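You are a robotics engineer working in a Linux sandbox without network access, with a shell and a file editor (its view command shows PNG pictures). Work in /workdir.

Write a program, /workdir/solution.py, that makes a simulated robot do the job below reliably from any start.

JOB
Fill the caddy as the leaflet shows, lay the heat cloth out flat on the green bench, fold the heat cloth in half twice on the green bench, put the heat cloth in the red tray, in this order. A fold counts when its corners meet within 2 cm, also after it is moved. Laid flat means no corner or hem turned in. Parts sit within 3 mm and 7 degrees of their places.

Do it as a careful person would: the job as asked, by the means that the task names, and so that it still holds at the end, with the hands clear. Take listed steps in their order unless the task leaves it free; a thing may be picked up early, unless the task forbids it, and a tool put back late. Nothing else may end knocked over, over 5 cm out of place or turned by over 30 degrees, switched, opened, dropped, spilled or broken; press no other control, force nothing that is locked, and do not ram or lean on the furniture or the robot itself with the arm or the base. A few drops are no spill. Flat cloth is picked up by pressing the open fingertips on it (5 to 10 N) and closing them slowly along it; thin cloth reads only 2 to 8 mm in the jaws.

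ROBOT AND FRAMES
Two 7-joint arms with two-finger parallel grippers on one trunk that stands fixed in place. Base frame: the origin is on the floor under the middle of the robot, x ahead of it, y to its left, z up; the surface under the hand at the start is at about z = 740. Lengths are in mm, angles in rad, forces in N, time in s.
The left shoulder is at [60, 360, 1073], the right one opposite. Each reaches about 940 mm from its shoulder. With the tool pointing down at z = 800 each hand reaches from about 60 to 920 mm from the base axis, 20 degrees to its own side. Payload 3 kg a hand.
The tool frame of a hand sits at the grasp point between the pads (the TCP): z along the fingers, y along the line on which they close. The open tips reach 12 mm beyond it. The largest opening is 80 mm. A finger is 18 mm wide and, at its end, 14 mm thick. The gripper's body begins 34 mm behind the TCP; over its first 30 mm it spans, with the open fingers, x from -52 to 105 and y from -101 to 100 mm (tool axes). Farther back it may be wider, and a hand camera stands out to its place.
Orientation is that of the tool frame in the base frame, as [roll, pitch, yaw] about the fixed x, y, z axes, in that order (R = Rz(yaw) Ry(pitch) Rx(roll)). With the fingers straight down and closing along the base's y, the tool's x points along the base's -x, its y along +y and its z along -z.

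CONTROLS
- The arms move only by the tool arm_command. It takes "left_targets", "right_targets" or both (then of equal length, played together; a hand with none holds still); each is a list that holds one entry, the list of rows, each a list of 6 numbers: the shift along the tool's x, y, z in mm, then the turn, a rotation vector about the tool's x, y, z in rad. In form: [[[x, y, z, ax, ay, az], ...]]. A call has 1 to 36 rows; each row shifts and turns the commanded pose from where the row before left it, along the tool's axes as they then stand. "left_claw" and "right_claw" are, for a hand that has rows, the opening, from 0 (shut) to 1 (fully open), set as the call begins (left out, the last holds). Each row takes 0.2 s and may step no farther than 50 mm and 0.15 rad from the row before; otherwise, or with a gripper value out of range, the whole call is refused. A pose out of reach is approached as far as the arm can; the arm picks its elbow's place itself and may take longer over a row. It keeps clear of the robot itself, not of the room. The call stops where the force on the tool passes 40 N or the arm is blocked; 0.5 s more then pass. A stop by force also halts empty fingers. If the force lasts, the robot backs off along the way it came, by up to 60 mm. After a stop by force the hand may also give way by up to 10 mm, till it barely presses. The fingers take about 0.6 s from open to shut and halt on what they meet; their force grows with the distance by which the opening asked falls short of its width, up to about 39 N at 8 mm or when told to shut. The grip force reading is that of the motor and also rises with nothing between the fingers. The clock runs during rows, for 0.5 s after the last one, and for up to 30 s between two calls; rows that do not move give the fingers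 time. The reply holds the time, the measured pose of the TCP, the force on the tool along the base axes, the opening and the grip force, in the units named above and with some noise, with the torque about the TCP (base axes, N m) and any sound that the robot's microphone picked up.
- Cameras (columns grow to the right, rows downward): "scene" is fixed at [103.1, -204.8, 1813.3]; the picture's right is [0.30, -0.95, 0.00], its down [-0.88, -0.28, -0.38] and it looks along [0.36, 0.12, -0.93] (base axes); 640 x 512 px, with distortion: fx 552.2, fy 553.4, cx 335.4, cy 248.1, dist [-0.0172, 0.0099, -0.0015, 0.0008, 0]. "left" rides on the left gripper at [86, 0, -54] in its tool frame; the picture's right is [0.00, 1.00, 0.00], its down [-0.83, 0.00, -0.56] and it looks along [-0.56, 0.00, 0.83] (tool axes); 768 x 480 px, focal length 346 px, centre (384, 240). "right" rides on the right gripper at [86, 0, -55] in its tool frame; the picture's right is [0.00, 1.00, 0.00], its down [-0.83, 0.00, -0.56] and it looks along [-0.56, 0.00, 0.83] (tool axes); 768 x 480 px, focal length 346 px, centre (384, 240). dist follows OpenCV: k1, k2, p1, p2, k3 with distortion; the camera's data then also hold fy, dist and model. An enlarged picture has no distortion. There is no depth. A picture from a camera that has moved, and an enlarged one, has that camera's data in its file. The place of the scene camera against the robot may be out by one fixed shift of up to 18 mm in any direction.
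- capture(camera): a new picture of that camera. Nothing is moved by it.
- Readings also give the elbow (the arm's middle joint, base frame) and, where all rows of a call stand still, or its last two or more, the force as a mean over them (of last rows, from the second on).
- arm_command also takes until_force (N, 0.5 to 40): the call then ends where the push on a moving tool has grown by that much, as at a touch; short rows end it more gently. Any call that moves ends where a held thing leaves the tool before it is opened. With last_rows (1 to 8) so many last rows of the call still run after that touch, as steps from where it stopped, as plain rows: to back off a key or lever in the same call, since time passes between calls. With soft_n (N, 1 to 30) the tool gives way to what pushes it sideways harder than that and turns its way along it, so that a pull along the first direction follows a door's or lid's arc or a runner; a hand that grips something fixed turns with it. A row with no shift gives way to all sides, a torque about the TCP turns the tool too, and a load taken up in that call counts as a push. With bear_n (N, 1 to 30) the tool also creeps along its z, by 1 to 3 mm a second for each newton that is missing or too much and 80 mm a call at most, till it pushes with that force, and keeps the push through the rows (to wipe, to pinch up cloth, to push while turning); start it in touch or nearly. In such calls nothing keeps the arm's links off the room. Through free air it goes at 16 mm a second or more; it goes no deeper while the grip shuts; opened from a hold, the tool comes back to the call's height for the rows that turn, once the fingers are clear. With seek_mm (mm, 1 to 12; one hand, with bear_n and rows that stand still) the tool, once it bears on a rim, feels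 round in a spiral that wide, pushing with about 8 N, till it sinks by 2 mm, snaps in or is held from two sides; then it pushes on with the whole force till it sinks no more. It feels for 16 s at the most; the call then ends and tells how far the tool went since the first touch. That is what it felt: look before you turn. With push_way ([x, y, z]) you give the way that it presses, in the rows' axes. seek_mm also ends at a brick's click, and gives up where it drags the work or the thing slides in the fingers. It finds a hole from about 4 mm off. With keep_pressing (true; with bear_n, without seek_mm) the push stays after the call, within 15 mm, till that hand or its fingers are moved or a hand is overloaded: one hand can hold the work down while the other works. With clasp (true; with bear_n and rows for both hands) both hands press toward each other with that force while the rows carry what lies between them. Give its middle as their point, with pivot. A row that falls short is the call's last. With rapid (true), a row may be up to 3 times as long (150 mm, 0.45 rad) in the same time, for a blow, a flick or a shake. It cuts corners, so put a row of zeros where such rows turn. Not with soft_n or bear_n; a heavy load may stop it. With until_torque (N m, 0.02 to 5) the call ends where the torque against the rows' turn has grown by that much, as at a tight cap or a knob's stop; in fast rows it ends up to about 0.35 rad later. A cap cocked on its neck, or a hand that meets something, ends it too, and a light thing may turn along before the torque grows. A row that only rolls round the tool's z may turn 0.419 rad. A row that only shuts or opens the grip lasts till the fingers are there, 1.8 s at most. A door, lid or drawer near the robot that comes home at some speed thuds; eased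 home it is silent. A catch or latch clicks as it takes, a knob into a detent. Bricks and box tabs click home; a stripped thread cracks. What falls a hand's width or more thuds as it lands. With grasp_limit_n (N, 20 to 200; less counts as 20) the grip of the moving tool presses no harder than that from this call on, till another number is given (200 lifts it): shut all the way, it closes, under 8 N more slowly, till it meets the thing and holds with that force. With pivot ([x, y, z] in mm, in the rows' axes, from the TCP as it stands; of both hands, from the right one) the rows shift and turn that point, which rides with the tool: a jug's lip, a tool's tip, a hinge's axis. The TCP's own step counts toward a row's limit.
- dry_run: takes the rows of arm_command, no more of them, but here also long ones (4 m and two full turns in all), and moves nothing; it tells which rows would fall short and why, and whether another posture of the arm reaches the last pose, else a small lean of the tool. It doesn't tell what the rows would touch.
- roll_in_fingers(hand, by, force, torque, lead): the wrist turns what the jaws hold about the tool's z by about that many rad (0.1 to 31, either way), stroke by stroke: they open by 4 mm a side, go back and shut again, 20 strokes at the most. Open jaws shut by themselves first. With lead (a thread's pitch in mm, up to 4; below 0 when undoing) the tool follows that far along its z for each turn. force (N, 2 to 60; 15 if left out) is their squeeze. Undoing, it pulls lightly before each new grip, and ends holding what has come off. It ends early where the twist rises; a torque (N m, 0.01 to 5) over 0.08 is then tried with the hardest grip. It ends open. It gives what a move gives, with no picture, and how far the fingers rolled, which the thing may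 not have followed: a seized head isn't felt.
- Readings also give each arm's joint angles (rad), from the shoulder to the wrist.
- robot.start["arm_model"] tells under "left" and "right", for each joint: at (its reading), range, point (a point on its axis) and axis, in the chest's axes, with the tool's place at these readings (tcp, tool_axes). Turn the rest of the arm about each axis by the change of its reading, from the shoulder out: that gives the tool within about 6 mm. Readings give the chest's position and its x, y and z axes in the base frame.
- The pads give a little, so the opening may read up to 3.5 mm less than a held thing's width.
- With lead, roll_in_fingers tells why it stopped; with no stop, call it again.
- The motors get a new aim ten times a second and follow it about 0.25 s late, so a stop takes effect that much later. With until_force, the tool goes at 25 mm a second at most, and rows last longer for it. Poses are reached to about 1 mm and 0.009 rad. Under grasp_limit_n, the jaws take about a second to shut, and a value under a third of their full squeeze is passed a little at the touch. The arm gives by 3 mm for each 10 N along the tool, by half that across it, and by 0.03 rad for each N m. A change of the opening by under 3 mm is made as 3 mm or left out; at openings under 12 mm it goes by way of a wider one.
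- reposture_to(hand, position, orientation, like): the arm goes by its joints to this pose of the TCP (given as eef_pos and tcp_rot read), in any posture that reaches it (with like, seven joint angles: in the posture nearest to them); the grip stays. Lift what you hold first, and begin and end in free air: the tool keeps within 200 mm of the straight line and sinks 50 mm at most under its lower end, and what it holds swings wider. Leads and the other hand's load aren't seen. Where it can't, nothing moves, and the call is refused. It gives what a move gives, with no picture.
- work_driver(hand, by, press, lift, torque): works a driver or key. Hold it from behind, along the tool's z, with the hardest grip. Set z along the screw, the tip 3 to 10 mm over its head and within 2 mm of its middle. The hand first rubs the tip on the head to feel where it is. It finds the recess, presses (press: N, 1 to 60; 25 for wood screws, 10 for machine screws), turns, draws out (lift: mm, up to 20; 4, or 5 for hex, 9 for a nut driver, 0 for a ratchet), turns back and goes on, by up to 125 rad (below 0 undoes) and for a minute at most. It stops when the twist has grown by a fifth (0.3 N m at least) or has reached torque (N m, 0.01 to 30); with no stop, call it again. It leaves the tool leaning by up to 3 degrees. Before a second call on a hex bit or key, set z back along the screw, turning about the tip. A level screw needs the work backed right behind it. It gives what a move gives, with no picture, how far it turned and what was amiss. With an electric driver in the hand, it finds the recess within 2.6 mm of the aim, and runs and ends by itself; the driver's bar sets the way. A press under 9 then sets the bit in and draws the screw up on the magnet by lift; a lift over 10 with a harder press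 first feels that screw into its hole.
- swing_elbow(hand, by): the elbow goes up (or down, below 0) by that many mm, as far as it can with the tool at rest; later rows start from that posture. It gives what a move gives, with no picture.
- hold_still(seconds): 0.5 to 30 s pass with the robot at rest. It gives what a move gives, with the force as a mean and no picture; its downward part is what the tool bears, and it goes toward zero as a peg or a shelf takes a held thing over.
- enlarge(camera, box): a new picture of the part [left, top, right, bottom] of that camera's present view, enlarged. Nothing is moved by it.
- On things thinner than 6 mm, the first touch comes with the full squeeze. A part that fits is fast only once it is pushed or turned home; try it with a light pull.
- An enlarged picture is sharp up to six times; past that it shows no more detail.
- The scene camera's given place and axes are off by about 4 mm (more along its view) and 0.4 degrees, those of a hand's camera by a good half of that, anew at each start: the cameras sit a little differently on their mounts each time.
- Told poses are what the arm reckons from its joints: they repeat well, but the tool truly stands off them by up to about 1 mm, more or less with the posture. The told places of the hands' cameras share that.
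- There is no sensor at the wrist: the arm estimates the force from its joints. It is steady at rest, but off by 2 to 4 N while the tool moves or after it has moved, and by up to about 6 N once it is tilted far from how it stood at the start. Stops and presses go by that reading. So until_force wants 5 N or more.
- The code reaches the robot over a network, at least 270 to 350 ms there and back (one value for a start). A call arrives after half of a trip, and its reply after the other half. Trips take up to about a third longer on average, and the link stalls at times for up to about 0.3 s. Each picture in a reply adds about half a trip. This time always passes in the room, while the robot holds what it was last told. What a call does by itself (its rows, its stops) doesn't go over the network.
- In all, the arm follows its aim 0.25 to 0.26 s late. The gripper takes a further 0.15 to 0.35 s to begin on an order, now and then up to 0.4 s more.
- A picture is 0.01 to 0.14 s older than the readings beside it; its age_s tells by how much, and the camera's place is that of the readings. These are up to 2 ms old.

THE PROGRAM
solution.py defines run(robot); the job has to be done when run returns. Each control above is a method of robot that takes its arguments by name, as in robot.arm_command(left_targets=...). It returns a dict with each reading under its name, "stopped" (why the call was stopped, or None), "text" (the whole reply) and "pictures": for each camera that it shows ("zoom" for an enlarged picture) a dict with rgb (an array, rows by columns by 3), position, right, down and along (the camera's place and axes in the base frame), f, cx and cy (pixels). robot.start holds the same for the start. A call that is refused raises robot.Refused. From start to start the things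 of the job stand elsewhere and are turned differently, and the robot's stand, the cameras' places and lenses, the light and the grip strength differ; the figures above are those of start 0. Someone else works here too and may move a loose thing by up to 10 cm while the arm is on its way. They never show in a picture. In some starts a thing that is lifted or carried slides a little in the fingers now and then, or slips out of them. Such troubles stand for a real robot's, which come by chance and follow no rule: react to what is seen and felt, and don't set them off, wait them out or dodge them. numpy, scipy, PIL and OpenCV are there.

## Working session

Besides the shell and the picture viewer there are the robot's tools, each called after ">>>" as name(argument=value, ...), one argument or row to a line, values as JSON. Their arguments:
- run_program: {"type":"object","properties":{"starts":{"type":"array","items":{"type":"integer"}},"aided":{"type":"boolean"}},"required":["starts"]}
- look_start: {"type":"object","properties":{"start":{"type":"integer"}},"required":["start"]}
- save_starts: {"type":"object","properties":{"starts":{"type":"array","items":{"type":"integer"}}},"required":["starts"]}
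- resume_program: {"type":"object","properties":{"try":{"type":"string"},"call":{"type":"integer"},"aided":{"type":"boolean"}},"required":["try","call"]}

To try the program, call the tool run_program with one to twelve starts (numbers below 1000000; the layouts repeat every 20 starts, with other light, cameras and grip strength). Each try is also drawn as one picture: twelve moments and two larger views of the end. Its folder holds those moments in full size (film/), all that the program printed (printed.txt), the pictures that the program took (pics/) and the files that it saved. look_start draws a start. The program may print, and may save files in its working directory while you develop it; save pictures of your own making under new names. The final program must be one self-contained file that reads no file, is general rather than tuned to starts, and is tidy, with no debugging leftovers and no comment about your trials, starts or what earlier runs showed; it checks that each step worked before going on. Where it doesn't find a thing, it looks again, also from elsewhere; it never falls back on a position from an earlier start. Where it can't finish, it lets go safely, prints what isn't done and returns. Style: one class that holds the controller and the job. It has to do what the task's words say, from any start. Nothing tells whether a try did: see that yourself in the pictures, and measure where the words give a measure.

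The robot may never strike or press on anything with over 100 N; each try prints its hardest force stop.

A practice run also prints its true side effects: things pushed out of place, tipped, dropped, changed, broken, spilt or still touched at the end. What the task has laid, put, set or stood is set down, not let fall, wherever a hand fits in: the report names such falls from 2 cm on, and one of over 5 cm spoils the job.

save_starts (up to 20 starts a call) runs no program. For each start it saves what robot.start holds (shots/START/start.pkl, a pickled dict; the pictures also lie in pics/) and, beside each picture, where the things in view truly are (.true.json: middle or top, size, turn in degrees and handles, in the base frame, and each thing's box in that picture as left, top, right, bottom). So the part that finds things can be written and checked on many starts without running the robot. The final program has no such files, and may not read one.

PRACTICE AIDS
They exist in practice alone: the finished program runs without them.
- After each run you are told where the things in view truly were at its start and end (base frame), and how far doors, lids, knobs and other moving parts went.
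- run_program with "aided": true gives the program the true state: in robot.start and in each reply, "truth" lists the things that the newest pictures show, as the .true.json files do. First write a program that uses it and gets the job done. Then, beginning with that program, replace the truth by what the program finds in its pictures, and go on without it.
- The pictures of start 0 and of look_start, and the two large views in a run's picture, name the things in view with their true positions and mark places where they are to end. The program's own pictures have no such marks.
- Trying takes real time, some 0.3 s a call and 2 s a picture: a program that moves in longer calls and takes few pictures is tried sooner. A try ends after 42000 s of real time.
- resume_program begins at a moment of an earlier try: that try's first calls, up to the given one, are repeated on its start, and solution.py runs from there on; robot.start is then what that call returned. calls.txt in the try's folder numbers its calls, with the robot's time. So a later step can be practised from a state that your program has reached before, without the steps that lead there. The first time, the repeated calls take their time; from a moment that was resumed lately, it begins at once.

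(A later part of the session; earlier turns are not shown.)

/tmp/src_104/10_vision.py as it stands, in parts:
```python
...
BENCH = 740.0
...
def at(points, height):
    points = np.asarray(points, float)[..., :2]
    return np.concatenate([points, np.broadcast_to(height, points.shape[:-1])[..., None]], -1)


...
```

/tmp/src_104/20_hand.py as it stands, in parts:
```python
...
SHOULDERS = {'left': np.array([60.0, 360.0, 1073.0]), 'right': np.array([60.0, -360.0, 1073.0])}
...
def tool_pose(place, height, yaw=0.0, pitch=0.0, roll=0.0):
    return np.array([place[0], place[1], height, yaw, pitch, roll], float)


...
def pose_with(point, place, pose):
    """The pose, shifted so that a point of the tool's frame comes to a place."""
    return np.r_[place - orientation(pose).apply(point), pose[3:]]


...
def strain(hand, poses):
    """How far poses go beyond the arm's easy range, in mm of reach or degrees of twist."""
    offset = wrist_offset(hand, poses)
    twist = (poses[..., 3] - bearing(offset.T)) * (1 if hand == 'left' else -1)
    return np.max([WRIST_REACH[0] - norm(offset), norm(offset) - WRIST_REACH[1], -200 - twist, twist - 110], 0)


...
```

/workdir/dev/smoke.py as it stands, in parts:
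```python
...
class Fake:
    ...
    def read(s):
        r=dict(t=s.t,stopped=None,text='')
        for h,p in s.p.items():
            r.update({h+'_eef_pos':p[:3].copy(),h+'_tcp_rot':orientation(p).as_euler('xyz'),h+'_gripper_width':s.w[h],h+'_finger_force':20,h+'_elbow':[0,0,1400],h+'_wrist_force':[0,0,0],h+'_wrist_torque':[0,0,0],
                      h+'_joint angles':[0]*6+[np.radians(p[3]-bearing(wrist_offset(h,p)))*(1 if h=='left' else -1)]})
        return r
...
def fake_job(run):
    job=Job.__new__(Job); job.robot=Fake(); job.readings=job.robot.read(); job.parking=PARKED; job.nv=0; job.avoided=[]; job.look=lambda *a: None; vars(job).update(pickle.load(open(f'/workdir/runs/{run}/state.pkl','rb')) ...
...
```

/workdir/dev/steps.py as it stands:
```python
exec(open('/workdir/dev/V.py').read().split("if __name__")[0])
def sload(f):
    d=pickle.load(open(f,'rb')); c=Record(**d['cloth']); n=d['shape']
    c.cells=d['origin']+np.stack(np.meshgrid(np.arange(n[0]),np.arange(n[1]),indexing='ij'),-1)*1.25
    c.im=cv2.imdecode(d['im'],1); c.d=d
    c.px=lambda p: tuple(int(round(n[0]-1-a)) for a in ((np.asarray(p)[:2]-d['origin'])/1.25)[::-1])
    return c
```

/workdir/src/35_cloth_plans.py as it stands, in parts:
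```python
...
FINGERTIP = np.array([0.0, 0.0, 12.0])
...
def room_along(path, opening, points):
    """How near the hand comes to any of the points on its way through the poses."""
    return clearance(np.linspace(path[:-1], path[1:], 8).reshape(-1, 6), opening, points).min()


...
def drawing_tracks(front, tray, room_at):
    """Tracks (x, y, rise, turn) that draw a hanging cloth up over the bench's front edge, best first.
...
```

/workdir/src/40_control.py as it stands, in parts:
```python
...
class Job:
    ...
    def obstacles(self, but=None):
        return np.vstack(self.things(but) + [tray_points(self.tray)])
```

```bash
cd /workdir && cat src/60_cloth.py && cat src/40_control.py
```

```text
    # ------------------------------------------------------------ handling the cloth

    def free_room(self, cells):
        """How far places are from the things on the bench and from its edge."""
        return np.minimum(self.room_at(cells), -gap(self.bench, cells))

    def spot_cloth(self):
        """The rough place of the cloth, from wide views."""
        cells = grid((150, -700), (1000, 700), 5)
        views = [self.look_from(place, 1230) for place in ((520, 150), (520, -80))]
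        for view, thing in product(views, self.things()):
            hide(view, thing)
        mask = largest(heap(views, cells) & (gap(self.bench, cells) < -10))
        return cells[mask].mean(0) if mask.any() else self.tray[:2]

    def see_tray(self):
        """Measure the tray's place again, with the right camera."""
        views = [self.look_from(self.tray[:2] + shift, 1230, hand='right') for shift in ((30, 250), (30, 0))]
        self.cameras['right'].cast = views[0].cast = views[1].cast = colour_cast(views)
        self.tray = find_tray(views, find_bench(views))

    def align_camera(self, hand):
        """Correct the place of a hand's camera, by looking down at the bench both ways round."""
        place = (SHOULDERS[hand][:2] + (420, 0)) * (1, 0.45)
        yaw = bearing(place - SHOULDERS[hand][:2])
        views = [self.look_from(place, 1230, 34, yaw + turn, hand=hand) for turn in (90, -90)]
        shift = mounting_shift(views, grid(place - 300, place + 300, 1.5))
        self.note('aligned', hand, shift)
        self.cameras[hand].error[:2] += shift

    def see_cloth(self, place):
        """The cloth from three places above it. Follows it if it is not where it was expected."""
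        for _ in range(4):
            hand, yaw = ('left', 70) if norm(place - self.tray[:2]) > 170 else ('right', -70)
            views = [self.look_from(place + turned(offset, yaw), 1230, pitch, yaw, at(place, BENCH), 255, hand)
                     for *offset, pitch in ((150, -115, 46), (150, 115, 46), (20, 0, 34))]
            for view, thing in product(views, self.things()):
                hide(view, thing)
            cells = grid(place - 260, place + 260, 1.25)
            cloth = find_cloth(views, cells, gap(self.bench, cells) < -3)
            self.note('cloth', cloth and (cloth.centre, cloth.share))
            if cloth is None:
                place = self.spot_cloth()
                continue
            cloth.views = views
            middle = (cloth.outline.min(0) + cloth.outline.max(0)) / 2
            if norm(middle - place) < 20 or norm(cloth.outline - place).max() < 250:
                break
            place = middle
        if cloth is None:
            raise Unfinished('the cloth was not found')
        return cloth

    def has_cloth(self, hand):
        return 0.9 < self.width(hand) < 13

    def approach(self, plans):
        """Bring the open hands over the pinches of the first plan that the arms can follow, and give it."""
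        for hand in SHOULDERS:
            self.park(hand)
        for plan in plans:
            paths = {hand: self.way(hand, self.pose(hand), raised(pose, 880), 960) for hand, pose in plan.poses.items()}
            onward = getattr(plan, 'paths', plan.poses)
            if hands_apart(self.steps(paths, 40)) and self.can_follow(
                    {hand: np.vstack([paths[hand], pose, onward[hand]]) for hand, pose in plan.poses.items()}):
                if self.move(paths, opening={hand: pinch.opening for hand, pinch in plan.pinches.items()}, rest=1):
                    return plan
                for hand in SHOULDERS:
                    self.park(hand)
        return None

    def touch(self, poses, heights):
        """Lower hands over the cloth's heights to their poses on the bench, the last bit slowly."""
        def above(rises):
            return {hand: [pose + (0, 0, rise, 0, 0, 0) for rise in rises(hand)] for hand, pose in poses.items()}

        if not self.move(above(lambda hand: [8 + heights[hand]]), step=15):
            return False
        self.move(above(lambda hand: [4, 2.8, 1.8, 0.8, 0, -0.6, -1.2]), step=4, until_force=25)
        return True

    def pinch(self, poses, heights, force=7):
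        """Raise a ridge of cloth between the pressed fingertips, ease off and shut them on it.

        Gives the hands that then hold it.
        """
        if not self.touch(poses, heights):
            return []
        self.grip(poses, None, rows=3, bear_n=force)
        pressed = {hand: self.pose(hand) for hand in poses}
        self.grip(poses, np.clip(0.42 * min(map(self.width, poses)), 14, 20), rows=2, bear_n=force)
        rise = 2.0 if self.readings['stopped'] else 2 + 0.3 * force  # a stop takes the give out of the arms
        self.move({hand: pose + (0, 0, rise, 0, 0, 0) for hand, pose in pressed.items()}, step=4, rest=2)
        self.shut(poses)
        return [hand for hand in poses if self.has_cloth(hand)]

    def shut(self, hands):
        """Shut the fingers. Those that halt with little force get a new start."""
        for last in (False, False, True):
            self.grip(hands, 0, rows=2)
            self.note('pinch', [(h, self.pose(h)[2].round(1), self.width(h), self.readings[h + '_finger_force']) for h in hands])
            hands = [hand for hand in hands if self.readings[hand + '_finger_force'] < 9]
            if last or not hands:
                break
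            self.grip(hands, 13, rows=2)

    def undo_pinch(self, poses, opening):
        """Open the fingers and lift them a little. A ridge that they held is drawn flat again."""
        holding = {hand: pose for hand, pose in poses.items() if self.has_cloth(hand)}
        if holding:
            self.grip(holding, 14, rows=2)
            self.touch(holding, dict.fromkeys(holding, 0))
            self.grip(holding, None, rows=3, bear_n=7)
            self.grip(holding, opening, rows=2, bear_n=7)
        self.move({hand: self.pose(hand) + (0, 0, 20, 0, 0, 0) for hand in poses}, step=6)
        self.grip(poses, opening, rows=3)

    def release(self, hands, opening=36):
        """Let go of the cloth and rise from it slowly."""
        self.grip(hands, opening, rows=2)
        self.rise(hands)

    def rise(self, hands):
        self.move({hand: [self.pose(hand) + (0, 0, 15, 0, 0, 0)] for hand in hands}, step=5)
        self.move({hand: [raised(self.pose(hand), 900)] for hand in hands}, step=22)

    def line(self):
        """The middle between the hands, the direction square to the line that joins them, and their distance."""
        left, right = self.pose('left'), self.pose('right')
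        return (left + right)[:2] / 2, wrap(bearing(left - right) - 90), norm((left - right)[:2])

    def swing(self, stations, **options):
        """Lead both hands, facing each other, through stations (x, y, height, direction, distance)."""
        middle, angle, span = self.line()
        stations = np.vstack([np.r_[middle, self.pose('left')[2], angle, span], stations])
        paths = {hand: [] for hand in SHOULDERS}
        for index, (start, end) in enumerate(zip(stations, stations[1:])):
            count = int(max(norm(end[:3] - start[:3]) / 90, abs(end[3] - start[3]) / 15)) + 1
            for share in np.arange(1, count + 1) / count:
                for hand, pose in facing(start + (end - start) * share).items():
                    if index == 0:
                        pose[3:] += (1 - share) * (self.pose(hand) - facing(start)[hand])[3:]
                    paths[hand].append(pose)
        return self.move(paths, **options)

    def lay_with_both(self, way, flip):
        """Lift the cloth by two points, stretch it, and lay it on the work square along a way (1 or -1)."""
        middle, angle, span = self.line()
        span = min(span, max(span - 20, 150))
        if not self.move({hand: raised(self.pose(hand), max(860, self.pose(hand)[2])) for hand in SHOULDERS}, step=22):
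            return
        x, y, turn = self.square
        self.swing([(*(middle + (x, y)) / 2, 1050, angle, span), (x, y, HANG, turn, span)], rest=1)
        self.note('hanging', self.line(), [(self.width(h), self.force(h)) for h in SHOULDERS])
        if not all(map(self.has_cloth, SHOULDERS)):
            return
        loose = self.swing([(x, y, HANG, turn, CLOTH - 2 * INSET + 8)], step=2.5, until_force=6)
        span = self.line()[2] - (0 if loose else 12)
        self.note('taut', span, [(self.width(h), self.force(h)) for h in SHOULDERS])
        if not all(map(self.has_cloth, SHOULDERS)):
            return
        ahead = heading(turn) * way
        hem = across(ahead) * np.linspace(-CLOTH / 2, CLOTH / 2, 11)[:, None]
        for reach in range(125 if flip else 147, 0, -12):
            end = self.square[:2] + ahead * reach
            run = next((run for run in range(380, 330, -10) if self.room_at(end - ahead * run + hem).min() > 5), 330)
            paths = {hand: laying_path(hand, pose[:2], pose[3], -ahead * run, 1075, self.obstacles())
                     for hand, pose in facing((*end, HANG, turn, span)).items()}
            if all(path is not None for path in paths.values()):
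                self.note('lay', way, reach, run)
                if self.swing([(*(end - ahead * run), HANG - 15, turn, span)], step=30):
                    self.lay(paths)
                return

    def lay(self, paths):
        """Let the hanging cloth come to rest at the start of the paths, lay it down along them, and let go."""
        if (self.move({hand: path[0] for hand, path in paths.items()}, step=30, rest=3)
                and self.move({hand: path[1:-1] for hand, path in paths.items()})):
            self.move({hand: path[-1] for hand, path in paths.items()}, step=10)
            self.note('laid', [self.width(h) for h in paths])
            self.release(list(paths))

    def lay_with_one(self, hand):
        """Lift the cloth by one point and lay it along a diagonal of the work square."""
        self.park(OTHER[hand])
        side, now = 1 if hand == 'left' else -1, self.pose(hand)
        paths = (laying_path(hand, self.square[:2] + heading(angle) * reach, angle, -400 * heading(angle), 1200, self.obstacles())
                 for reach in range(190, 0, -15) for angle in self.square[2] + side * np.array([45, -45]))
        path = next((path for path in paths if path is not None), None)
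        if path is None:
            raise Unfinished('there is no room to lay the cloth out')
        self.move({hand: raised(now, max(860, now[2]))}, step=22)
        self.move({hand: [air_pose(hand, (now[:2] + self.square[:2]) / 2, 1100, now[3]),
                          air_pose(hand, self.square[:2], 1200, path[0, 3])]})
        self.lay({hand: path})

    def put_cloth_down(self):
        """If the cloth is still held, lay it out with one hand."""
        holding = list(filter(self.has_cloth, SHOULDERS))
        if holding:
            self.grip(holding[1:] or [OTHER[holding[0]]], 50, rows=2)
            self.lay_with_one(holding[0])

    def rub(self, cloth, spots, way, pinned):
        """Lead shut fingertips along a track over the cloth."""
        plan = self.approach(rubbing_plans(cloth, spots, way, pinned, self.obstacles()))
        if plan is None:
            return
        self.show(cloth, plan, 'rub')
        if self.touch(plan.poses, dict.fromkeys(plan.poses, 4)):
            self.move({plan.hand: plan.track}, step=6)
        self.rise(plan.poses)
        self.note('rubbed', self.truth())
        return plan

    def relay(self, cloth, holds, flip=False):
        """Take the cloth by one or two of its holds and lay it out, turned over if asked.

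        Gives the pinches by which it was held, or None if it was left as it lay, since one missed.
        """
        for hold in holds:
            hold.worth *= 0.6 ** sum(norm(hold.place - spot) < 45 for spot in self.avoided)
        plan = self.approach(spreading_plans(cloth, holds, self.obstacles()))
        if plan is None:
            raise Unfinished('the cloth is out of reach')
        self.show(cloth, plan, ('FLIP ' if flip else '') + ' '.join(f'{p.kind[:2]}{p.worth:.1f}' for h, p in sorted(plan.pinches.items())))
        self.note('kinds', {hand: pinch.kind for hand, pinch in plan.pinches.items()})
        hands = self.pinch(plan.poses, {hand: 0.6 * height_near(cloth, pose[:2], 25) for hand, pose in plan.poses.items()})
        if len(hands) < len(plan.poses) and not (hands and len(self.avoided) > 3):
            self.avoided += [pinch.place for hand, pinch in plan.pinches.items() if hand not in hands]
            self.undo_pinch(plan.poses, 36)
            self.rise(plan.poses)
            return None
        if len(hands) == 2:
            middle, angle, _ = self.line()
            self.lay_with_both(1 if ((middle - cloth.centre) @ heading(angle) > 0) != flip else -1, flip)
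        self.put_cloth_down()
        self.avoided = [self.pose(hand)[:2] for hand in hands if plan.pinches[hand].kind == 'hem']
        return plan.pinches

    def unfold(self, cloth, outward):
        """Open a fold that went wrong, by the top layer's corners that lie in a direction."""
        self.make_room()
        self.relay(cloth, [hold for hold in find_holds(cloth) if (hold.place - cloth.centre) @ heading(outward) > 55])

    def spread_cloth(self, rounds=30):
        """Lay the cloth out and rub it smooth till it lies flat.

        It is held by ever better holds, and at last by two corners. What rubbing does not open then
        is turned in underneath; for that the cloth is laid the other side up.
        """
        def tries(flaw):
            return sum(norm(flaw.place - old.place) < 30 and flaw.way @ old.way > 0.5
                       and max(flaw.lack, flaw.height) > 0.7 * max(old.lack, old.height) for old in rubbed)

        place, rubbed, hung = self.spot_cloth(), [], 0
        for _ in range(rounds):
            cloth = self.see_cloth(place)
            place, flaws = cloth.centre, find_flaws(cloth)
            self.note('flaws', [(f.place.round(), round(f.lack), round(f.height), round(f.thickness), 'T' * bool(f.tent), tries(f)) for f in flaws])
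            nearly = cloth.share > 0.8 and all(flaw.lack < 75 for flaw in flaws)
            flaw = min(flaws, key=tries, default=None)
            if nearly and flaw and tries(flaw) < 2 and len(rubbed) < 6 and (hung or all(each.lack < 20 for each in flaws)):
                self.rub(cloth, smoothing(flaw, tries(flaw)), flaw.way, pinned=True)
                rubbed.append(flaw)
            elif nearly and all(flaw.lack < 13 and flaw.height < 20 for flaw in flaws):
                self.show(cloth, None, 'FLAT')
                return cloth
            else:
                flip = nearly and hung > 0 and (hung > 1 or max(flaws, key=lambda flaw: flaw.lack).height < 12)
                pinches = self.relay(cloth, find_holds(cloth), flip)
                if pinches:
                    wide = len(pinches) == 2 and norm(pinches['left'].place - pinches['right'].place) > 265
                    place, rubbed, hung = self.square[:2], [], 1 if flip else hung + (wide or nearly)
        raise Unfinished('the cloth could not be laid flat')


class Unfinished(Exception):
    """A step of the job could not be done."""


class Job:
    """The controller of both arms, and the job that it does with them."""

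    def __init__(self, robot):
        self.robot = robot
        self.readings = robot.hold_still(seconds=0.5)
        self.cameras = {hand: self.camera_on(hand) for hand in SHOULDERS}
        self.parking = {'left': tool_pose((400, 330), 1080, -40), 'right': tool_pose((400, -350), 1080, 20)}
        self.bench = self.leaflet = self.tray = self.tray_home = self.caddy = self.covered = self.square = None
        self.loose = []    # parts that stand on the bench
        self.seated = []   # parts that stand in the caddy
        self.failures = []  # poses of parts, and of the tool, at which a part could not be taken
        self.avoided = []  # places at which a pinch caught no cloth, or did no good

    # ------------------------------------------------------------ moving

    def pose(self, hand):
        """The tool's pose, with its yaw counted on through the turns that the wrist has made."""
        turn = Rotation.from_euler('xyz', self.readings[hand + '_tcp_rot']) * DOWN.inv()
        pose = np.r_[self.readings[hand + '_eef_pos'], turn.as_euler('ZYX', degrees=True)]
        twist = np.degrees(self.readings[hand + '_joint angles'][6]) * (1 if hand == 'left' else -1)
        rough = bearing(wrist_offset(hand, pose)) + twist
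        pose[3] = rough + wrap(pose[3] - rough)
        return pose

    def width(self, hand):
        return self.readings[hand + '_gripper_width']

    def force(self, hand):
        return np.array(self.readings[hand + '_wrist_force'])

    def steps(self, paths, step):
        """The hands' common way through their paths, as poses by row and hand. All end together."""
        ways = [np.vstack([self.pose(hand), path]) for hand, path in paths.items()]
        corners = np.stack([np.pad(way, ((max(map(len, ways)) - len(way), 0), (0, 0)), 'edge') for way in ways], 1)
        poses = [corners[0]]
        for start, end in zip(corners, corners[1:]):
            turn = (orientation(start).inv() * orientation(start + (end - start) / 100)).magnitude() * 100
            count = max(norm(end[:, :3] - start[:, :3]).max() / step, turn.max() / 0.14, 0.5)
            poses.extend(np.linspace(start, end, int(np.ceil(count)) + 1)[1:])
        return np.array(poses)

    def move(self, paths, step=48.0, opening=None, rest=0, **options):
        """Lead each hand through its pose or list of poses. False if stopped or left short."""
        poses = self.steps(paths, step)
        poses = np.concatenate([poses] + [poses[-1:]] * rest)
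        for first in range(0, len(poses) - 1, 36):
            command = dict(options)
            for index, hand in enumerate(paths):
                command[hand + '_targets'] = [rows_between(poses[first:first + 37, index])]
                if opening is not None:
                    command[hand + '_claw'] = (opening[hand] if isinstance(opening, dict) else opening) / 80
            self.readings = self.robot.arm_command(**command)
            goals = poses[first:first + 37][-1]
            missed = max(norm(self.pose(hand)[:3] - goal[:3]) for hand, goal in zip(paths, goals))
            if self.readings['stopped'] or missed > 12:
                return False
        return True

    def grip(self, hands, opening, rows=1, **options):
        """Set the opening of hands that stand still, or with None keep it."""
        for hand in hands:
            options[hand + '_targets'] = [[[0.0] * 6] * rows]
            if opening is not None:
                options[hand + '_claw'] = opening / 80
        self.readings = self.robot.arm_command(**options)

    def can_follow(self, paths):
        """Whether the arms can go along these paths from where they are."""
        poses = self.steps(paths, 48.0)
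        poses = poses[np.unique(np.linspace(0, len(poses) - 1, 37).astype(int))]
        rows = {hand + '_targets': [rows_between(poses[:, index])] for index, hand in enumerate(paths)}
        try:
            return 'every row is in reach' in self.robot.dry_run(**rows)['text']
        except self.robot.Refused:
            return False

    def way(self, hand, start, goal, height):
        """Poses that lead up to a height at least, across within reach, and down to a goal."""
        def slow_climb(pose, top):  # among the things on the bench the rows are short
            return [raised(pose, level) for level in np.arange(pose[2] + 22, min(top - 10, 930), 22)]

        ends = raised([start, goal], 0)
        ends[:, 2] = np.maximum([start[2], goal[2]], height)
        count = 2 + int(max(norm(ends[1, :3] - ends[0, :3]) / 44, np.abs(ends[1, 3:] - ends[0, 3:]).sum() / 7.8))
        level = within_reach(hand, np.linspace(*ends, count))
        if self.leaflet is not None and height < LEAFLET_TOP + 40:
            if clearance(level, 60, leaflet_points(self.leaflet)).min() < 15:
                return self.way(hand, start, goal, height + 30)
        return np.vstack(slow_climb(start, ends[0, 2]) + [level] + slow_climb(goal, ends[1, 2])[::-1] + [goal])

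    def travel(self, hand, goal, height, opening=None):
        """Go to a pose over the top of things, and come to rest there."""
        return self.move({hand: self.way(hand, self.pose(hand), goal, height)}, opening=opening, rest=1)

    def reach(self, hand, goal, height, opening=None):
        """Travel with an empty hand; where the arm jams, give it its usual posture and try again."""
        if not self.travel(hand, goal, height, opening):
            self.reset_posture(hand)
            if not self.travel(hand, goal, height, opening):
                raise Unfinished(f'the {hand} hand cannot get to {np.round(goal[:3])}')

    def reset_posture(self, hand):
        self.move({hand: within_reach(hand, raised([self.pose(hand)], max(self.pose(hand)[2], 1090)))})
        home = tool_pose(SHOULDERS[hand] + (400, 0, 0), 1120)
        with suppress(self.robot.Refused):
            self.readings = self.robot.reposture_to(
                hand=hand, position=home[:3].tolist(), orientation=orientation(home).as_euler('xyz').tolist(),
                like=[0.1, 0.0, 0.1, 2.2, 0.0, 1.0, 0.2])

    # ------------------------------------------------------------ looking

    def tool(self, hand):
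        return self.pose(hand)[:3], orientation(self.pose(hand))

    def camera_on(self, hand):
        """How a hand's camera sits on its tool."""
        view = make_view(self.robot.capture(camera=hand)['pictures'][hand], self.tool(hand), self.width(hand))
        tcp, turn = self.tool(hand)
        return Record(offset=turn.inv().apply(view.position - tcp), axes=turn.inv().as_matrix() @ view.axes,
                      focal=view.focal, centre=view.centre, size=np.array(view.rgb.shape[1::-1]),
                      error=np.zeros(6), cast=None)

    def look(self, hand, target=None, half=0.0):
        """A view of a hand's camera: all of it, or enlarged to a half width around a target."""
        camera, (tcp, turn) = self.cameras[hand], self.tool(hand)
        if target is None:
            picture = self.robot.capture(camera=hand)['pictures'][hand]
        else:
            local = (turn.inv().apply(target - tcp) - camera.offset) @ camera.axes
            size = np.minimum(camera.size * half * camera.focal / local[2] / camera.size[1], camera.size / 2)
            middle = np.clip(camera.centre + camera.focal * local[:2] / local[2], size, camera.size - size)
            frame = np.r_[middle - size, middle + size].round().astype(int).tolist()
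            picture = self.robot.enlarge(camera=hand, box=frame)['pictures']['zoom']
        view = make_view(picture, (tcp, turn), self.width(hand))
        view.cast = camera.cast
        mount(view, camera.error)
        return view

    def look_from(self, place, height, pitch=34.0, yaw=0.0, target=None, half=0.0, hand='left'):
        """A view with a hand's camera at a place; a pitch of 34 makes it look straight down."""
        self.park(OTHER[hand])
        pose = pose_with(self.cameras[hand].offset, at(place, height), tool_pose(place, 0, yaw, pitch))
        self.reach(hand, within_reach(hand, pose[None])[0], min(pose[2], 1060), opening=80)
        return self.look(hand, target, half)

    def park(self, hand):
        """Take a hand out of the way; first straight away from the other one, if that is near."""
        pose, away = self.pose(hand), self.pose(hand)[:3] - self.pose(OTHER[hand])[:3]
        if norm(pose[:3] - self.parking[hand][:3]) > 20:
            if norm(away) < 230:
                aside = pose + np.r_[unit(away[:2]) * 100, 0, 0.4 * (OUTWARD[hand] - pose[3]), 0, 0]
                self.travel(hand, raised(aside, max(pose[2], 930)), 930)
            self.reach(hand, self.parking[hand], 1000, opening=80)
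            if self.readings[hand + '_elbow'][2] < 1320:
                self.note('swing', hand, self.readings[hand + '_elbow'])
                with suppress(self.robot.Refused):
                    self.readings = self.robot.swing_elbow(hand=hand, by=1400 - self.readings[hand + '_elbow'][2])
                self.note('swung', self.readings[hand + '_elbow'])

    def things(self, but=None):
        """Points on each thing that rises high above the bench."""
        return ([caddy_points(self.caddy), leaflet_points(self.leaflet)]
                + [part_points(part.name, part.pose) for part in self.loose if part is not but]
                + [part_points(part.name, self.hole_pose(part.hole), HOLE_FLOOR) for part in self.seated])

    def obstacles(self, but=None):
        return np.vstack(self.things(but) + [tray_points(self.tray)])
```

```bash
cd /workdir && cat dev/hooks.py dev/run_all.py dev/smoke.py build.sh; cat src/20_hand.py
```

```text
# ---- dev hooks (not in the final file)
import os, pickle, time, traceback
np.set_printoptions(precision=2, suppress=True, linewidth=200)
def _note(self, *a):
    with open('log.txt', 'a') as f: f.write(f"[{self.readings['t']:.0f}] " + ' '.join(str(np.round(x, 2) if isinstance(x, (float, np.floating)) else x) for x in a).replace('array', '').replace('np.float64', '') + '\n')
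Job.note = _note
def _trace(name, show=lambda s, r, a: ''):
    f = getattr(Job, name)
    def g(self, *a, **k):
        r = f(self, *a, **k); t = show(self, r, a)
        if t is not None: self.note(name, t)
        return r
    setattr(Job, name, g)
def _odd(s, r, a):
    extra = [l for l in s.readings['text'].split('\n') if not l.startswith(('t:', 'left_', 'right_', 'stops so far', 'chest', 'left joints', 'right joints'))]
    if r is False and 'as much as was asked' not in str(extra): return (extra, [(h, s.pose(h).round(), np.atleast_2d(a[0][h])[-1].round()) for h in a[0]])
_trace('move', _odd)
_trace('can_follow', lambda s, r, a: None if r else 'no')
_trace('reset_posture')
_look = Job.look
def _keep(self, hand, *a, **k):
    v = _look(self, hand, *a, **k); self.nv = getattr(self, 'nv', 0) + 1
    os.makedirs('views', exist_ok=True)
    pickle.dump(dict(png=cv2.imencode('.png', v.rgb.astype(np.uint8))[1], hand=hand, told=v.told, focal=v.focal, centre=v.centre, cast=v.cast, err=self.cameras[hand].error,
                     pose=self.pose(hand), poses={h: self.pose(h) for h in SHOULDERS}, width=self.width(hand), t=self.readings['t'], truth=getattr(self.robot, 'last_truth', None),
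                     known={k: getattr(self, k, None) for k in ('caddy', 'leaflet', 'bench', 'tray')}), open(f'views/{self.nv:03d}.pkl', 'wb'))
    return v
Job.look = _keep
class Spy:
    def __init__(s, robot): s.r = robot; s.last_truth = None; s.Refused = robot.Refused; s.start = robot.start
    def __getattr__(s, n):
        f = getattr(s.r, n)
        def g(**k):
            r = f(**k)
            if n in ('capture', 'enlarge') and r.get('truth') is not None: s.last_truth = r['truth']
            return r
        return g
def ortho(cloth):
    pts = at(cloth.cells, BENCH + np.where(cloth.mask, cv2.GaussianBlur(cloth.heights, (0, 0), 2), 1.5))
    v = cloth.views[-1]; im = sample(v, v.rgb, pts); free = sample(v, v.free, pts) > 0.99
    for v in cloth.views[:-1]:
        im[~free] = sample(v, v.rgb, pts)[~free]; free |= sample(v, v.free, pts) > 0.99
    im = im * 170 / np.percentile(im[cloth.mask].max(-1), 80)
    return np.ascontiguousarray(np.clip(im, 0, 255).astype(np.uint8)[::-1, ::-1])
def _show(self, cloth, plan, tag=''):
    os.makedirs('steps', exist_ok=True); self.ns = getattr(self, 'ns', 0) + 1
    im = ortho(cloth); n = im.shape[0]
    px = lambda p: tuple(int(round(n - 1 - a)) for a in ((np.asarray(p)[:2] - cloth.cells[0, 0]) / 1.25)[::-1])
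    truth = [t for t in (getattr(self.robot, 'last_truth', None) or []) if 'own_corners' in t]
    pickle.dump(dict(cloth={k: v for k, v in vars(cloth).items() if k not in ('views', 'cells')}, origin=cloth.cells[0, 0], shape=cloth.cells.shape, im=cv2.imencode('.jpg', im, [1, 95])[1], truth=truth and truth[0],
                     plan=plan, view=self.nv, t=self.readings['t'], known={k: getattr(self, k, None) for k in ('caddy', 'leaflet', 'bench', 'tray', 'square')}), open(f'steps/{self.ns:02d}.pkl', 'wb'))
    for t in truth:
        for i, c in enumerate(t['own_corners']): cv2.circle(im, px(c), 3, (0, 255, 255), -1); cv2.putText(im, str(i), px(np.array(c[:2]) + (4, -4)), 0, 0.6, (0, 255, 255), 2)
    for hand, p in (plan.pinches.items() if plan else []):
        d = across(heading(p.along)) * p.opening / 2
        cv2.line(im, px(p.place - d), px(p.place + d), (255, 0, 255) if hand == 'left' else (255, 255, 0), 2)
    if hasattr(plan, 'track'):
        cv2.arrowedLine(im, px(plan.track[0]), px(plan.track[-1]), (255, 0, 255) if plan.hand == 'left' else (255, 255, 0), 2)
        for h, p in plan.pinches.items(): cv2.circle(im, px(p.place), 6, (255, 0, 255) if h == 'left' else (255, 255, 0), 1)
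    cv2.putText(im, f"{self.ns} t{self.readings['t']:.0f} {cloth.share:.2f} {tag}", (4, 20), 0, 0.7, (255, 255, 255), 2)
    cv2.imwrite(f'steps/{self.ns:02d}.png', im[..., ::-1])
    self.note('STEP', self.ns, truth and np.round(truth[0]['own_corners']).tolist(), plan and {h: (p.round(), round(plan.pinches[h].opening)) for h, p in plan.poses.items()})
Job.show = _show
def save_state(job): pickle.dump({k: v for k, v in vars(job).items() if k not in ('robot', 'readings')}, open('state.pkl', 'wb'))
def restore(robot, src):
    job = Job(Spy(robot)); n = os.getcwd().split('start')[-1]
    vars(job).update(pickle.load(open(f'/workdir/runs/{src}_start{n}/state.pkl', 'rb'))); job.nv = job.ns = 0; job.parking['right'][1] = max(job.tray[1] - 60, -480)
    return job
def guarded(job, f):
    try: f(job)
    except Unfinished as e: job.note('UNFINISHED', e)
    except Exception: job.note(traceback.format_exc()); print('CRASH')
    job.note('end')
def corners_now(job):
    job.robot.capture(camera='left')
    t = [t for t in job.robot.last_truth if 'own_corners' in t]
    return np.array(t[0]['own_corners']) if t else None
_trace('grip', lambda s, r, a: (s.readings['stopped'], [(h, s.pose(h)[:3], s.force(h), s.width(h)) for h in a[0]]) if s.readings['stopped'] else None)
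def _truth(self):
    t = [t for t in (self.robot.capture(camera='scene').get('truth') or []) if 'own_corners' in t] if self.robot.start.get('truth') else []
    if not t: return None
    c = np.array(t[0]['own_corners']); d = sorted(round(float(norm(a - b))) for a, b in combinations(c, 2))
    if d[-1] < 120 or d[1] < 60: return (c - c[0] * (1, 1, 0) - (0, 0, 741)).astype(int).tolist() if d[-1] < 120 else '', d[-1:] if d[-1] < 120 else d[:2]
    return c.astype(int).tolist(), d
Job.truth = _truth
def _c4(self):
    t = [t for t in (self.robot.capture(camera='scene').get('truth') or []) if 'own_corners' in t] if self.robot.start.get('truth') else []
    return np.array(t[0]['own_corners']) if t else None
def _mark(self, name, direction, plan=None):
    X = _c4(self); self.qplan = plan
    if X is not None: setattr(self, name, set(np.argsort(X[:, :2] @ heading(direction))[2:].tolist())); return getattr(self, name)
Job.mark = _mark
def _stack(self, paths, n):
    plan = getattr(self, 'qplan', None)
    if plan is None or n not in (3, 6, 14, 19): return
    X = _c4(self)
    if X is None: return
    I, B, A = self.inner, self.lower, {0, 1, 2, 3}
    try: order = [list(s)[0] for s in ((A - I) & B, I & B, I - B, A - I - B)]
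    except IndexError: order = [0, 1, 2, 3]
    h, = paths; X = X[order]; d = max(norm(a - b) for a, b in combinations(X, 2)); z = X[:, 2] - 741; tip = X[:, 0] - self.pose(h)[0]; X = X - X[1]
    a, tw = plan.place[2] * (n > 6), plan.twist
    if n == 3: X[:, 0] = X[:, 2]
    self.note('stack', {3: 'hang', 6: 'drawn', 14: 'arc', 19: 'bent'}[n], (-X[:, :2] @ heading(a + tw)).round().astype(int), (-X[:, :2] @ heading(a - tw)).round().astype(int), z.astype(int), round(d), self.width(h), tip.round() if n == 3 else '')
Job.stack = _stack
def _elbow(s, r, a):
    low = [(h, np.round(s.readings[h + '_elbow']), s.pose(h).round()) for h in a[0] if s.readings.get(h + '_elbow', [0, 0, 1e4])[2] < 1150]
    if low and s.readings['t'] > getattr(s, 'te', 0): s.te = s.readings['t'] + 30; return 'ELBOW', low
_trace('move', _elbow)
LIMIT = 900
_see = Job.see_cloth
def _limited(self, place):
    if self.readings['t'] > LIMIT + getattr(self, 'grace', 0): raise Unfinished('dev time limit')
    return _see(self, place)
Job.see_cloth = _limited
_fs = Job.fold_and_stow
def _graced(self, cloth):
    self.grace = 500; r = _fs(self, cloth); self.grace = 0; return r
Job.fold_and_stow = _graced
def body(job):
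    try:
        job.fill_caddy(); save_state(job); job.note('CADDY DONE')
        job.tidy_cloth(); job.note('ALL DONE')
    finally: job.clear_hands()
def run(robot): guarded(Job(Spy(robot)), body)
import os,subprocess; subprocess.run(['/workdir/build.sh','run_all']); os.makedirs('/tmp/smoke',exist_ok=True); os.chdir('/tmp/smoke'); open('log.txt','w')
exec(open('/workdir/dev/steps.py').read()); exec(open('/workdir/solution.py').read())
PARKED={'left': tool_pose((400, 330), 1080, -40), 'right': tool_pose((400, -350), 1080, 20)}
class Fake:
    Refused=KeyError; start={}
    def __init__(s): s.p={h:PARKED[h].copy() for h in PARKED}; s.w={h:80 for h in PARKED}; s.t=0
    def read(s):
        r=dict(t=s.t,stopped=None,text='')
        for h,p in s.p.items():
            r.update({h+'_eef_pos':p[:3].copy(),h+'_tcp_rot':orientation(p).as_euler('xyz'),h+'_gripper_width':s.w[h],h+'_finger_force':20,h+'_elbow':[0,0,1400],h+'_wrist_force':[0,0,0],h+'_wrist_torque':[0,0,0],
                      h+'_joint angles':[0]*6+[np.radians(p[3]-bearing(wrist_offset(h,p)))*(1 if h=='left' else -1)]})
        return r
    def arm_command(s,**k):
        for h in s.p:
            rows=k.get(h+'_targets',[[]])[0]; assert len(rows)<=36
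            for r in rows:
                r=np.array(r); assert norm(r[:3])<=50 and norm(r[3:])<=0.15,r
                R=orientation(s.p[h]); e=(R*Rotation.from_rotvec(r[3:])*DOWN.inv()).as_euler('ZYX',degrees=True); e[0]=s.p[h][3]+wrap(e[0]-s.p[h][3]); s.p[h]=np.r_[s.p[h][:3]+R.apply(r[:3]),e]
            if h+'_claw' in k: s.w[h]=max(k[h+'_claw']*80,6)
            s.t+=0.2*len(rows)
        return s.read()
    def dry_run(s,**k): return dict(text='every row is in reach')
def fake_job(run):
    job=Job.__new__(Job); job.robot=Fake(); job.readings=job.robot.read(); job.parking=PARKED; job.nv=0; job.avoided=[]; job.look=lambda *a: None; vars(job).update(pickle.load(open(f'/workdir/runs/{run}/state.pkl','rb'))); return job
def rect(pose,a,b):
    cells=grid(np.array(pose[:2])-260,np.array(pose[:2])+260,1.25); mask=gap(box(pose,(-a/2,-b/2),(a/2,b/2)),cells)<0
    return Record(cells=cells,mask=mask,heights=np.float32(mask*1.5),outline=outline_of(mask,cells),centre=np.array(pose[:2]),share=a*b/330**2)
Job.show=lambda s,c,p,t='': s.note(t,p and {h:q.round() for h,q in p.poses.items()})
def _cloth_w(s, **k):
    r=_ac(s, **k)
    for h in s.p:
        if s.w[h]==6: s.w[h]=4.2
    return s.read()
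_ac=Fake.arm_command; Fake.arm_command=_cloth_w
if __name__=='__main__':
  for run in sys.argv[1:]:
   for shear in (0.03,):
    job=fake_job(run); t=time.time(); job.loose=[]; job.tray=np.array(job.tray if job.tray_home is None else job.tray_home); job.tray_home=job.tray.copy(); job.see_tray=lambda: None; job.truth=lambda: None
    job.square,room=work_square(job.free_room,job.obstacles())
    if room<32: job.tray[1]-=90; job.square,room=work_square(job.free_room,job.obstacles())
    c=rect(job.square,330,330); c.outline=c.outline+shear*(c.outline-c.centre)[:,::-1]*(1,0)
    job.see_cloth=lambda p: c
    h=job.halve(c); q=job.quarter(rect(h,165,330),h[2]); job.tray=job.tray_home
    ok=q and job.stow(rect(np.r_[q.place[:2],q.place[2]+45],165,165),q.place[2],q.twist)
    print(run[4:],job.tray.round(),'sq',job.square,room.round(),'half',h.round(),'q',q and (q.place.round(),q.twist,*[(a[0],p[3:5].round(),q.paths[a][2].round(),round(q.cost)) for a,p in q.poses.items()]),ok,job.pose('right').round()[[0,1,3]],round(time.time()-t,1))
    if os.environ.get('Q'): continue
    job.make_room(); job.note=lambda *a: None; t=time.time()
    c=rect(job.square,330,305); c.share=.93; res=[]
    job.show=lambda c,p,t='': res.append((t,p and len(p.poses),p and round(p.cost)))
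    for f in find_flaws(c): job.rub(c,smoothing(f,0),f.way,True)
    _lay=Job.lay; job.lay=lambda paths: (res.append(('lay',[p[-1].round().tolist() for p in paths.values()])),_lay(job,paths))
    job.relay(rect(job.square,330,330),find_holds(rect(job.square,330,330)),shear>0)
    c=rect(job.square+(0,0,45),165,165); job.unfold(c,job.square[2]); print('   ',res,round(time.time()-t,1))
#!/bin/bash
# build.sh [dev-run-file]
cd /workdir
if [ -n "$1" ]; then cat src/*.py dev/hooks.py dev/$1.py > solution.py; else cat src/*.py src/final/run.py > solution.py; fi
python -m py_compile solution.py && wc -l solution.py


# ---------------------------------------------------------------- the hand and its ways
# A tool pose is (x, y, z, yaw, pitch, roll). With all angles zero the fingers point down, close
# along y, and the camera is on the robot's side. Pitch leans the wrist away from the camera.

DOWN = Rotation.from_euler('y', 180, degrees=True)
SHOULDERS = {'left': np.array([60.0, 360.0, 1073.0]), 'right': np.array([60.0, -360.0, 1073.0])}
OTHER = {'left': 'right', 'right': 'left'}
WRIST_REACH = (292.0, 768.0)
OUTWARD = {'left': -90.0, 'right': 90.0}  # yaws at which the hands face each other, cameras outward
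LEAFLET_TOP = BENCH + 265
CARRY = HOLE_FLOOR + TUBE.height + 28  # height at which the foot of a part clears all others


def orientation(poses):
    return Rotation.from_euler('ZYX', np.asarray(poses, float)[..., 3:], degrees=True) * DOWN


def tool_pose(place, height, yaw=0.0, pitch=0.0, roll=0.0):
    return np.array([place[0], place[1], height, yaw, pitch, roll], float)


def raised(poses, height):
    poses = np.array(poses, float)
    poses[..., 2] = height
    return poses


def pose_with(point, place, pose):
    """The pose, shifted so that a point of the tool's frame comes to a place."""
    return np.r_[place - orientation(pose).apply(point), pose[3:]]


def rows_between(poses):
    """The rows of a command that leads through the poses."""
    turns = orientation(poses)
    back = turns[:-1].inv()
    return np.hstack([back.apply(np.diff(poses[:, :3], axis=0)), (back * turns[1:]).as_rotvec()]).tolist()


def wrist_offset(hand, poses):
    """From the shoulder to the wrist."""
    return poses[..., :3] - 210 * orientation(poses).apply(UP) - SHOULDERS[hand]


def strain(hand, poses):
    """How far poses go beyond the arm's easy range, in mm of reach or degrees of twist."""
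    offset = wrist_offset(hand, poses)
    twist = (poses[..., 3] - bearing(offset.T)) * (1 if hand == 'left' else -1)
    return np.max([WRIST_REACH[0] - norm(offset), norm(offset) - WRIST_REACH[1], -200 - twist, twist - 110], 0)


def within_reach(hand, poses):
    """The poses, shifted toward or away from the shoulder as far as the arm needs it."""
    offset = wrist_offset(hand, poses)
    low, high = (np.sqrt(np.maximum(limit ** 2 - offset[:, 2] ** 2, 0)) for limit in WRIST_REACH)
    level = norm(offset[:, :2])
    poses = poses.copy()
    poses[:, :2] += unit(offset[:, :2]) * (np.clip(level, low, high) - level)[:, None]
    return poses


def clearance(poses, opening, points, closing=False):
    """For each pose, how near the hand comes to any of the points; negative where it covers one."""
    half, inner = opening / 2, -1e3 if closing else opening / 2
    boxes = np.array([  # spans along the tool's x, sideways from its middle, and behind the TCP
        (-9, 9, inner, half + 14, -12, 6), (-9, 9, inner, half + 17, 6, 12), (-9, 9, inner, half + 21, 12, 17),
        (-10, 10, inner, half + 26, 17, 35), (-21, 21, -1e3, 101, 34, 100), (-27, 27, -1e3, 101, 55, 100),
        (-52, 0, -1e3, 17, 44, 100), (0, 80, -1e3, 17, 69, 100), (75, 106, -1e3, 16, 49, 100),
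        (-58, 58, -1e3, 58, 100, 280)], np.float32)
    poses = np.atleast_2d(poses)
    nearest = np.full(len(poses), 60.0)
    for index, (pose, axes) in enumerate(zip(poses, orientation(poses).as_matrix())):
        local = ((points - pose[:3]) @ axes * (1, 1, -1)).astype(np.float32)
        local[:, 1] = np.abs(local[:, 1])
        local = local[(np.abs(local[:, :2]).max(1) < 150) & (local[:, 2] > -50), None]
        if len(local):
            outside = np.maximum(boxes[:, ::2] - local, local - boxes[:, 1::2])
            nearest[index] = (norm(np.maximum(outside, 0)) + np.minimum(outside.max(-1), 0)).min()
    return nearest


def part_points(name, pose, foot=BENCH):
    """Points on the surface of an upright part."""
    part = PARTS[name]
    rim = placed(ring(part.radius, 16, part.square)[0], pose)
    top = part.height if name in TUBE_COLOURS else part.band[1]
    layers = [at(rim, foot + height) for height in np.arange(top, 20, -9)]
    return np.vstack(layers + [at([pose] * 3, foot + np.linspace(top, part.height, 3))])


def caddy_points(pose):
    return at(placed(grid((-85, -55), (86, 56), 10).reshape(-1, 2), pose), CADDY_TOP)


def leaflet_points(pose):
    points = grid((0, -216), (193, 217), 12).reshape(-1, 2)
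    heights = np.interp(points[:, 0], (0, 136, 160, 193), (BENCH + 15, LEAFLET_TOP, LEAFLET_TOP, BENCH + 15))
    return at(placed(points, pose), heights)


def tray_points(pose):
    return at(placed(ring(115, 80, square=True)[0], pose), BENCH + 30)


def grip_options(name, pose, height, pitch, shift, opening, points):
    """The tool poses within reach that hold a standing part, with the room that each leaves."""
    yaws = pose[2] + np.arange(-450, 451, 90 if PARTS[name].square else 5)
    poses = np.column_stack([at(pose[:2] + heading(yaws) * shift, height), yaws, 0 * yaws + pitch, 0 * yaws])
    strains = np.maximum(strain('left', poses), strain('left', poses + (0, 0, 70, 0, 0, 0)))
    poses, strains = poses[strains < 0], strains[strains < 0]
    room = clearance(poses, opening, points[norm(points[:, :2] - pose[:2]) < 230]) if len(poses) else strains
    return poses, room, 0.02 * np.maximum(strains + 30, 0)


def plan_transfers(name, start, goal, floor, points):
    """Ways to take a part from one pose to another, best first.

    The hand keeps its lean, so that the part stays upright. A deep grip holds best; where neighbours
    leave no room for it, it is higher or off centre, or ends a little above the floor of the hole.
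    """
    part = PARTS[name]
    shifts, drops = ((0, -4, 4), (0, 6, 12, 16) if floor > BENCH else (0,)) if part.square else ((0,), (0,))
    plans = []
    for grip, pitch, shift, drop in product(part.grips, range(-30, 31, 10), shifts, drops):
        base = 0.15 * (grip - part.grips[0]) + max(0.04 * pitch, -0.08 * pitch) + 0.2 * abs(shift) + 0.13 * drop
        if len(plans) >= 8 and base > sorted(plan.cost for plan in plans)[7]:
            continue
        picks, pick_room, pick_cost = grip_options(name, start, BENCH + grip, pitch, shift,
                                                   2 * part.radius + 14, points)
        places, room, cost = grip_options(name, goal, floor + drop + grip, pitch, shift, 2 * part.radius + 3, points)
        pick_cost = pick_cost + 0.06 * np.maximum(12 - pick_room, 0) ** 2 + 1e3 * (pick_room < 2)
        cost = cost + 0.25 * np.maximum(3 - room, 0) ** 2 + 1e3 * (room < -4)
        costs = base + pick_cost[:, None] + cost + 0.003 * np.abs(picks[:, 3:4] - places[:, 3])
        if costs.size and costs.min() < 1e3:
            pick, place = np.unravel_index(costs.argmin(), costs.shape)
            plans.append(Record(pick=picks[pick], place=places[place], shift=shift, drop=drop, cost=costs.min(),
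                                room=(pick_room[pick], room[place]), carry=CARRY + grip))
    return sorted(plans, key=lambda plan: plan.cost)[:8]


def plan_rightings(name, pose, points):
    """Ways to grip a part that lies, best first, each with the pitch at which the hand sets it down.

    A hand that leans far enough can stand the part up; the arm does that best with a lean to its side.
    Otherwise it only takes the part to a better place.
    """
    part = PARTS[name]
    middle, plans = part.band[1] / 2, []
    for turn, pitch, share in product(range(-540, 541, 180), (-27, -14, 0, 15, 30, 50), (0.45, 0.6, 0.75)):
        place = placed((2 * middle * share - middle, 0), pose)
        pick = tool_pose(place, BENCH + 17 - 2 * (pitch == 0), pose[2] + turn, pitch)
        upright = pitch == (-27 if turn % 360 else 50) and 2 * middle * share > 36
        askew = abs(pick[3] - bearing(place - SHOULDERS['left'][:2]) + 60)
        if strain('left', raised([pick] * 2, (pick[2], 960))).max() > 0 or (abs(pitch) > 20 and askew > 80):
            continue
        room = clearance(pick, 2 * part.radius + 16, points)[0]
        if room > 2:
            foot = at(placed((-middle, 0), pose), BENCH + part.radius) if upright else at(place, BENCH)
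            plans.append(Record(pick=pick, foot=foot, upright=upright,
                                pitch=pitch + upright * (90 if turn % 360 else -90),
                                cost=0.1 * abs(2 * middle * share - 65) + 0.02 * askew - min(room, 12) - 8 * upright))
    return sorted(plans, key=lambda plan: plan.cost)[:8]
```

```bash
cd /workdir && cat > /tmp/l0.py <<'E'
exec(open('/workdir/dev/smoke.py').read().split("if __name__")[0])
job=fake_job('107_start180'); job.loose=[]; job.tray=np.array(job.tray if job.tray_home is None else job.tray_home); job.tray_home=job.tray.copy()
print(job.tray, job.caddy, job.leaflet, job.bench.round())
tr=drawing_tracks(job.bench[:,0].min(), job.tray_home, job.room_at)
pts=job.obstacles()
for cost,track in tr[:18:3]:
    out=[]
    for hand,side,yaw in product(SHOULDERS,(1,-1),(-270,-90,90,270)):
        lay=np.array([pose_with(FINGERTIP, at(place, BENCH + rise), tool_pose(place, 0, yaw + turn, 23 * side)) for *place, rise, turn in track])
        s=strain(hand,lay)
        if s.max()<40: out.append((hand[0],side,yaw,round(s.max()),int(s.argmax()),round(room_along(lay,30,pts))))
    print(round(cost),track[0],track[-1].round(),out)
E
python /tmp/l0.py
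```

```text
2229 solution.py
[ 437. -486.    0.] [433.   249.43  24.6 ] [678.  66.  10.] [[ 220.  505.]
 [ 220. -565.]
 [ 915. -565.]
 [ 915.  505.]]
-152 [190. -86. 265.   0.] [ 549. -307.   12.  -70.] [('r', 1, 90, -104, 1, 40), ('r', -1, 270, 33, 3, 40)]
-144 [ 190. -156.  265.    0.] [ 567. -349.   12.  -60.] [('r', 1, 90, -41, 1, 28), ('r', -1, 270, 39, 3, 28)]
-141 [ 190. -171.  265.    0.] [ 574. -348.   12.  -55.] [('r', 1, 90, -28, 1, 34)]
-135 [ 190. -156.  265.    0.] [ 537. -349.   12.  -60.] [('r', 1, 90, -41, 1, 9), ('r', -1, 270, 37, 3, 9)]
-132 [ 190. -171.  265.    0.] [ 544. -348.   12.  -55.] [('r', 1, 90, -28, 1, 15), ('r', -1, 270, 39, 3, 15)]
-126 [ 190. -156.  265.    0.] [ 507. -349.   12.  -60.] [('r', 1, 90, -41, 1, 0), ('r', -1, 270, 36, 3, 0)]
```

```bash
cd /workdir && Q=1 python dev/smoke.py 107_start173 107_start174 107_start175 107_start176 107_start177 107_start178 107_start179 107_start180 107_start181 107_start183 107_start184 2>&1 | sed 's/array//g'
```

```text
2229 solution.py
start173 [ 440. -438.    0.] sq [ 490. -150.   25.] 34.0 half [ 470. -150.  204.] q (([ 519., -177.,  -70.]), np.float64(45.0), ('r', ([ 24., -22.]), ([ 190.,  -33., 1016.,   90.,   23.,    0.]), -148)) -135.2192217222692 [ 368. -510.   -0.] 7.5
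start174 [ 542. -381.    0.] sq [520. -60.   0.] 35.0 half [470. -30. 178.] q (([ 621., -164.,  -65.]), np.float64(45.0), ('r', ([ -2., -22.]), ([ 260.,  -31., 1016.,   90.,   23.,    0.]), -157)) -134.54267784063086 [ 470. -453.    0.] 3.3
start175 [ 437. -336.    0.] sq [520. -90.   5.] 39.0 half [490. -70.   3.] q (([ 519., -105.,  -70.]), np.float64(-45.0), ('r', ([ 3., 22.]), ([ 190.,   29., 1016.,   90.,  -23.,    0.]), -174)) -135.3655868435136 [ 365. -408.   90.] 7.1
start176 [ 542. -384.    0.] sq [ 540. -110.    5.] 41.0 half [490. -90. 183.] q (([ 619., -123.,  -70.]), np.float64(-45.0), ('r', ([183.,  22.]), ([ 260.,   11., 1016.,   90.,  -23.,    0.]), -169)) -135.26299868032174 [ 470. -456.   90.] 4.9
start177 [ 542. -387.    0.] sq [ 540. -150.    5.] 35.0 half [ 510. -150.  183.] q (([ 623., -173.,  -60.]), np.float64(-45.0), ('r', ([183.,  22.]), ([ 260.,  -62., 1016.,   90.,  -23.,    0.]), -140)) -134.29607604636044 [ 470. -459.   91.] 7.1
start178 [ 488. -333.    0.] sq [510. -70.  15.] 36.0 half [510. -70. 193.] q (([ 571., -116.,  -65.]), np.float64(-45.0), ('r', ([193.,  22.]), ([ 215.,    7., 1016.,   90.,  -23.,    0.]), -160)) -134.30717668202408 [ 416. -405.   91.] 6.6
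start179 [ 587. -384.    0.] sq [570. -10.   0.] 33.0 half [530. -30. 178.] q (([ 608., -123.,  -70.]), np.float64(45.0), ('r', ([ -2., -22.]), ([ 309.,   21., 1016.,   90.,   23.,    0.]), -136)) -135.0077318156604 [ 515. -456.   -0.] 3.2
start180 [ 437. -486.    0.] sq [ 480. -120.   20.] 40.0 half [510. -70.  18.] q None None [ 400. -480.   20.] 2.5
start181 [ 539. -435.    0.] sq [530. -60.   0.] 43.0 half [490. -70. 178.] q (([ 620., -218.,  -65.]), np.float64(45.0), ('r', ([ -2., -22.]), ([ 258.,  -85., 1016.,   90.,   23.,    0.]), -169)) -134.78452114115305 [ 467. -507.    0.] 3.2
start183 [ 440. -336.    0.] sq [550. -20.   0.] 36.0 half [490. -10.  -2.] q (([519., -75., -70.]), np.float64(45.0), ('r', ([178., -22.]), ([ 190.,   69., 1016.,   90.,   23.,    0.]), -175)) -135.2192217222692 [ 368. -408.   -0.] 4.0
start184 [ 539. -435.    0.] sq [ 550. -190.    0.] 42.0 half [ 570. -150.   -2.] q (([ 619., -174.,  -70.]), np.float64(-45.0), ('r', ([-2., 22.]), ([ 260.,  -40., 1016.,   90.,  -23.,    0.]), -162)) -134.31121961878887 [ 467. -507.   91.] 6.1
```

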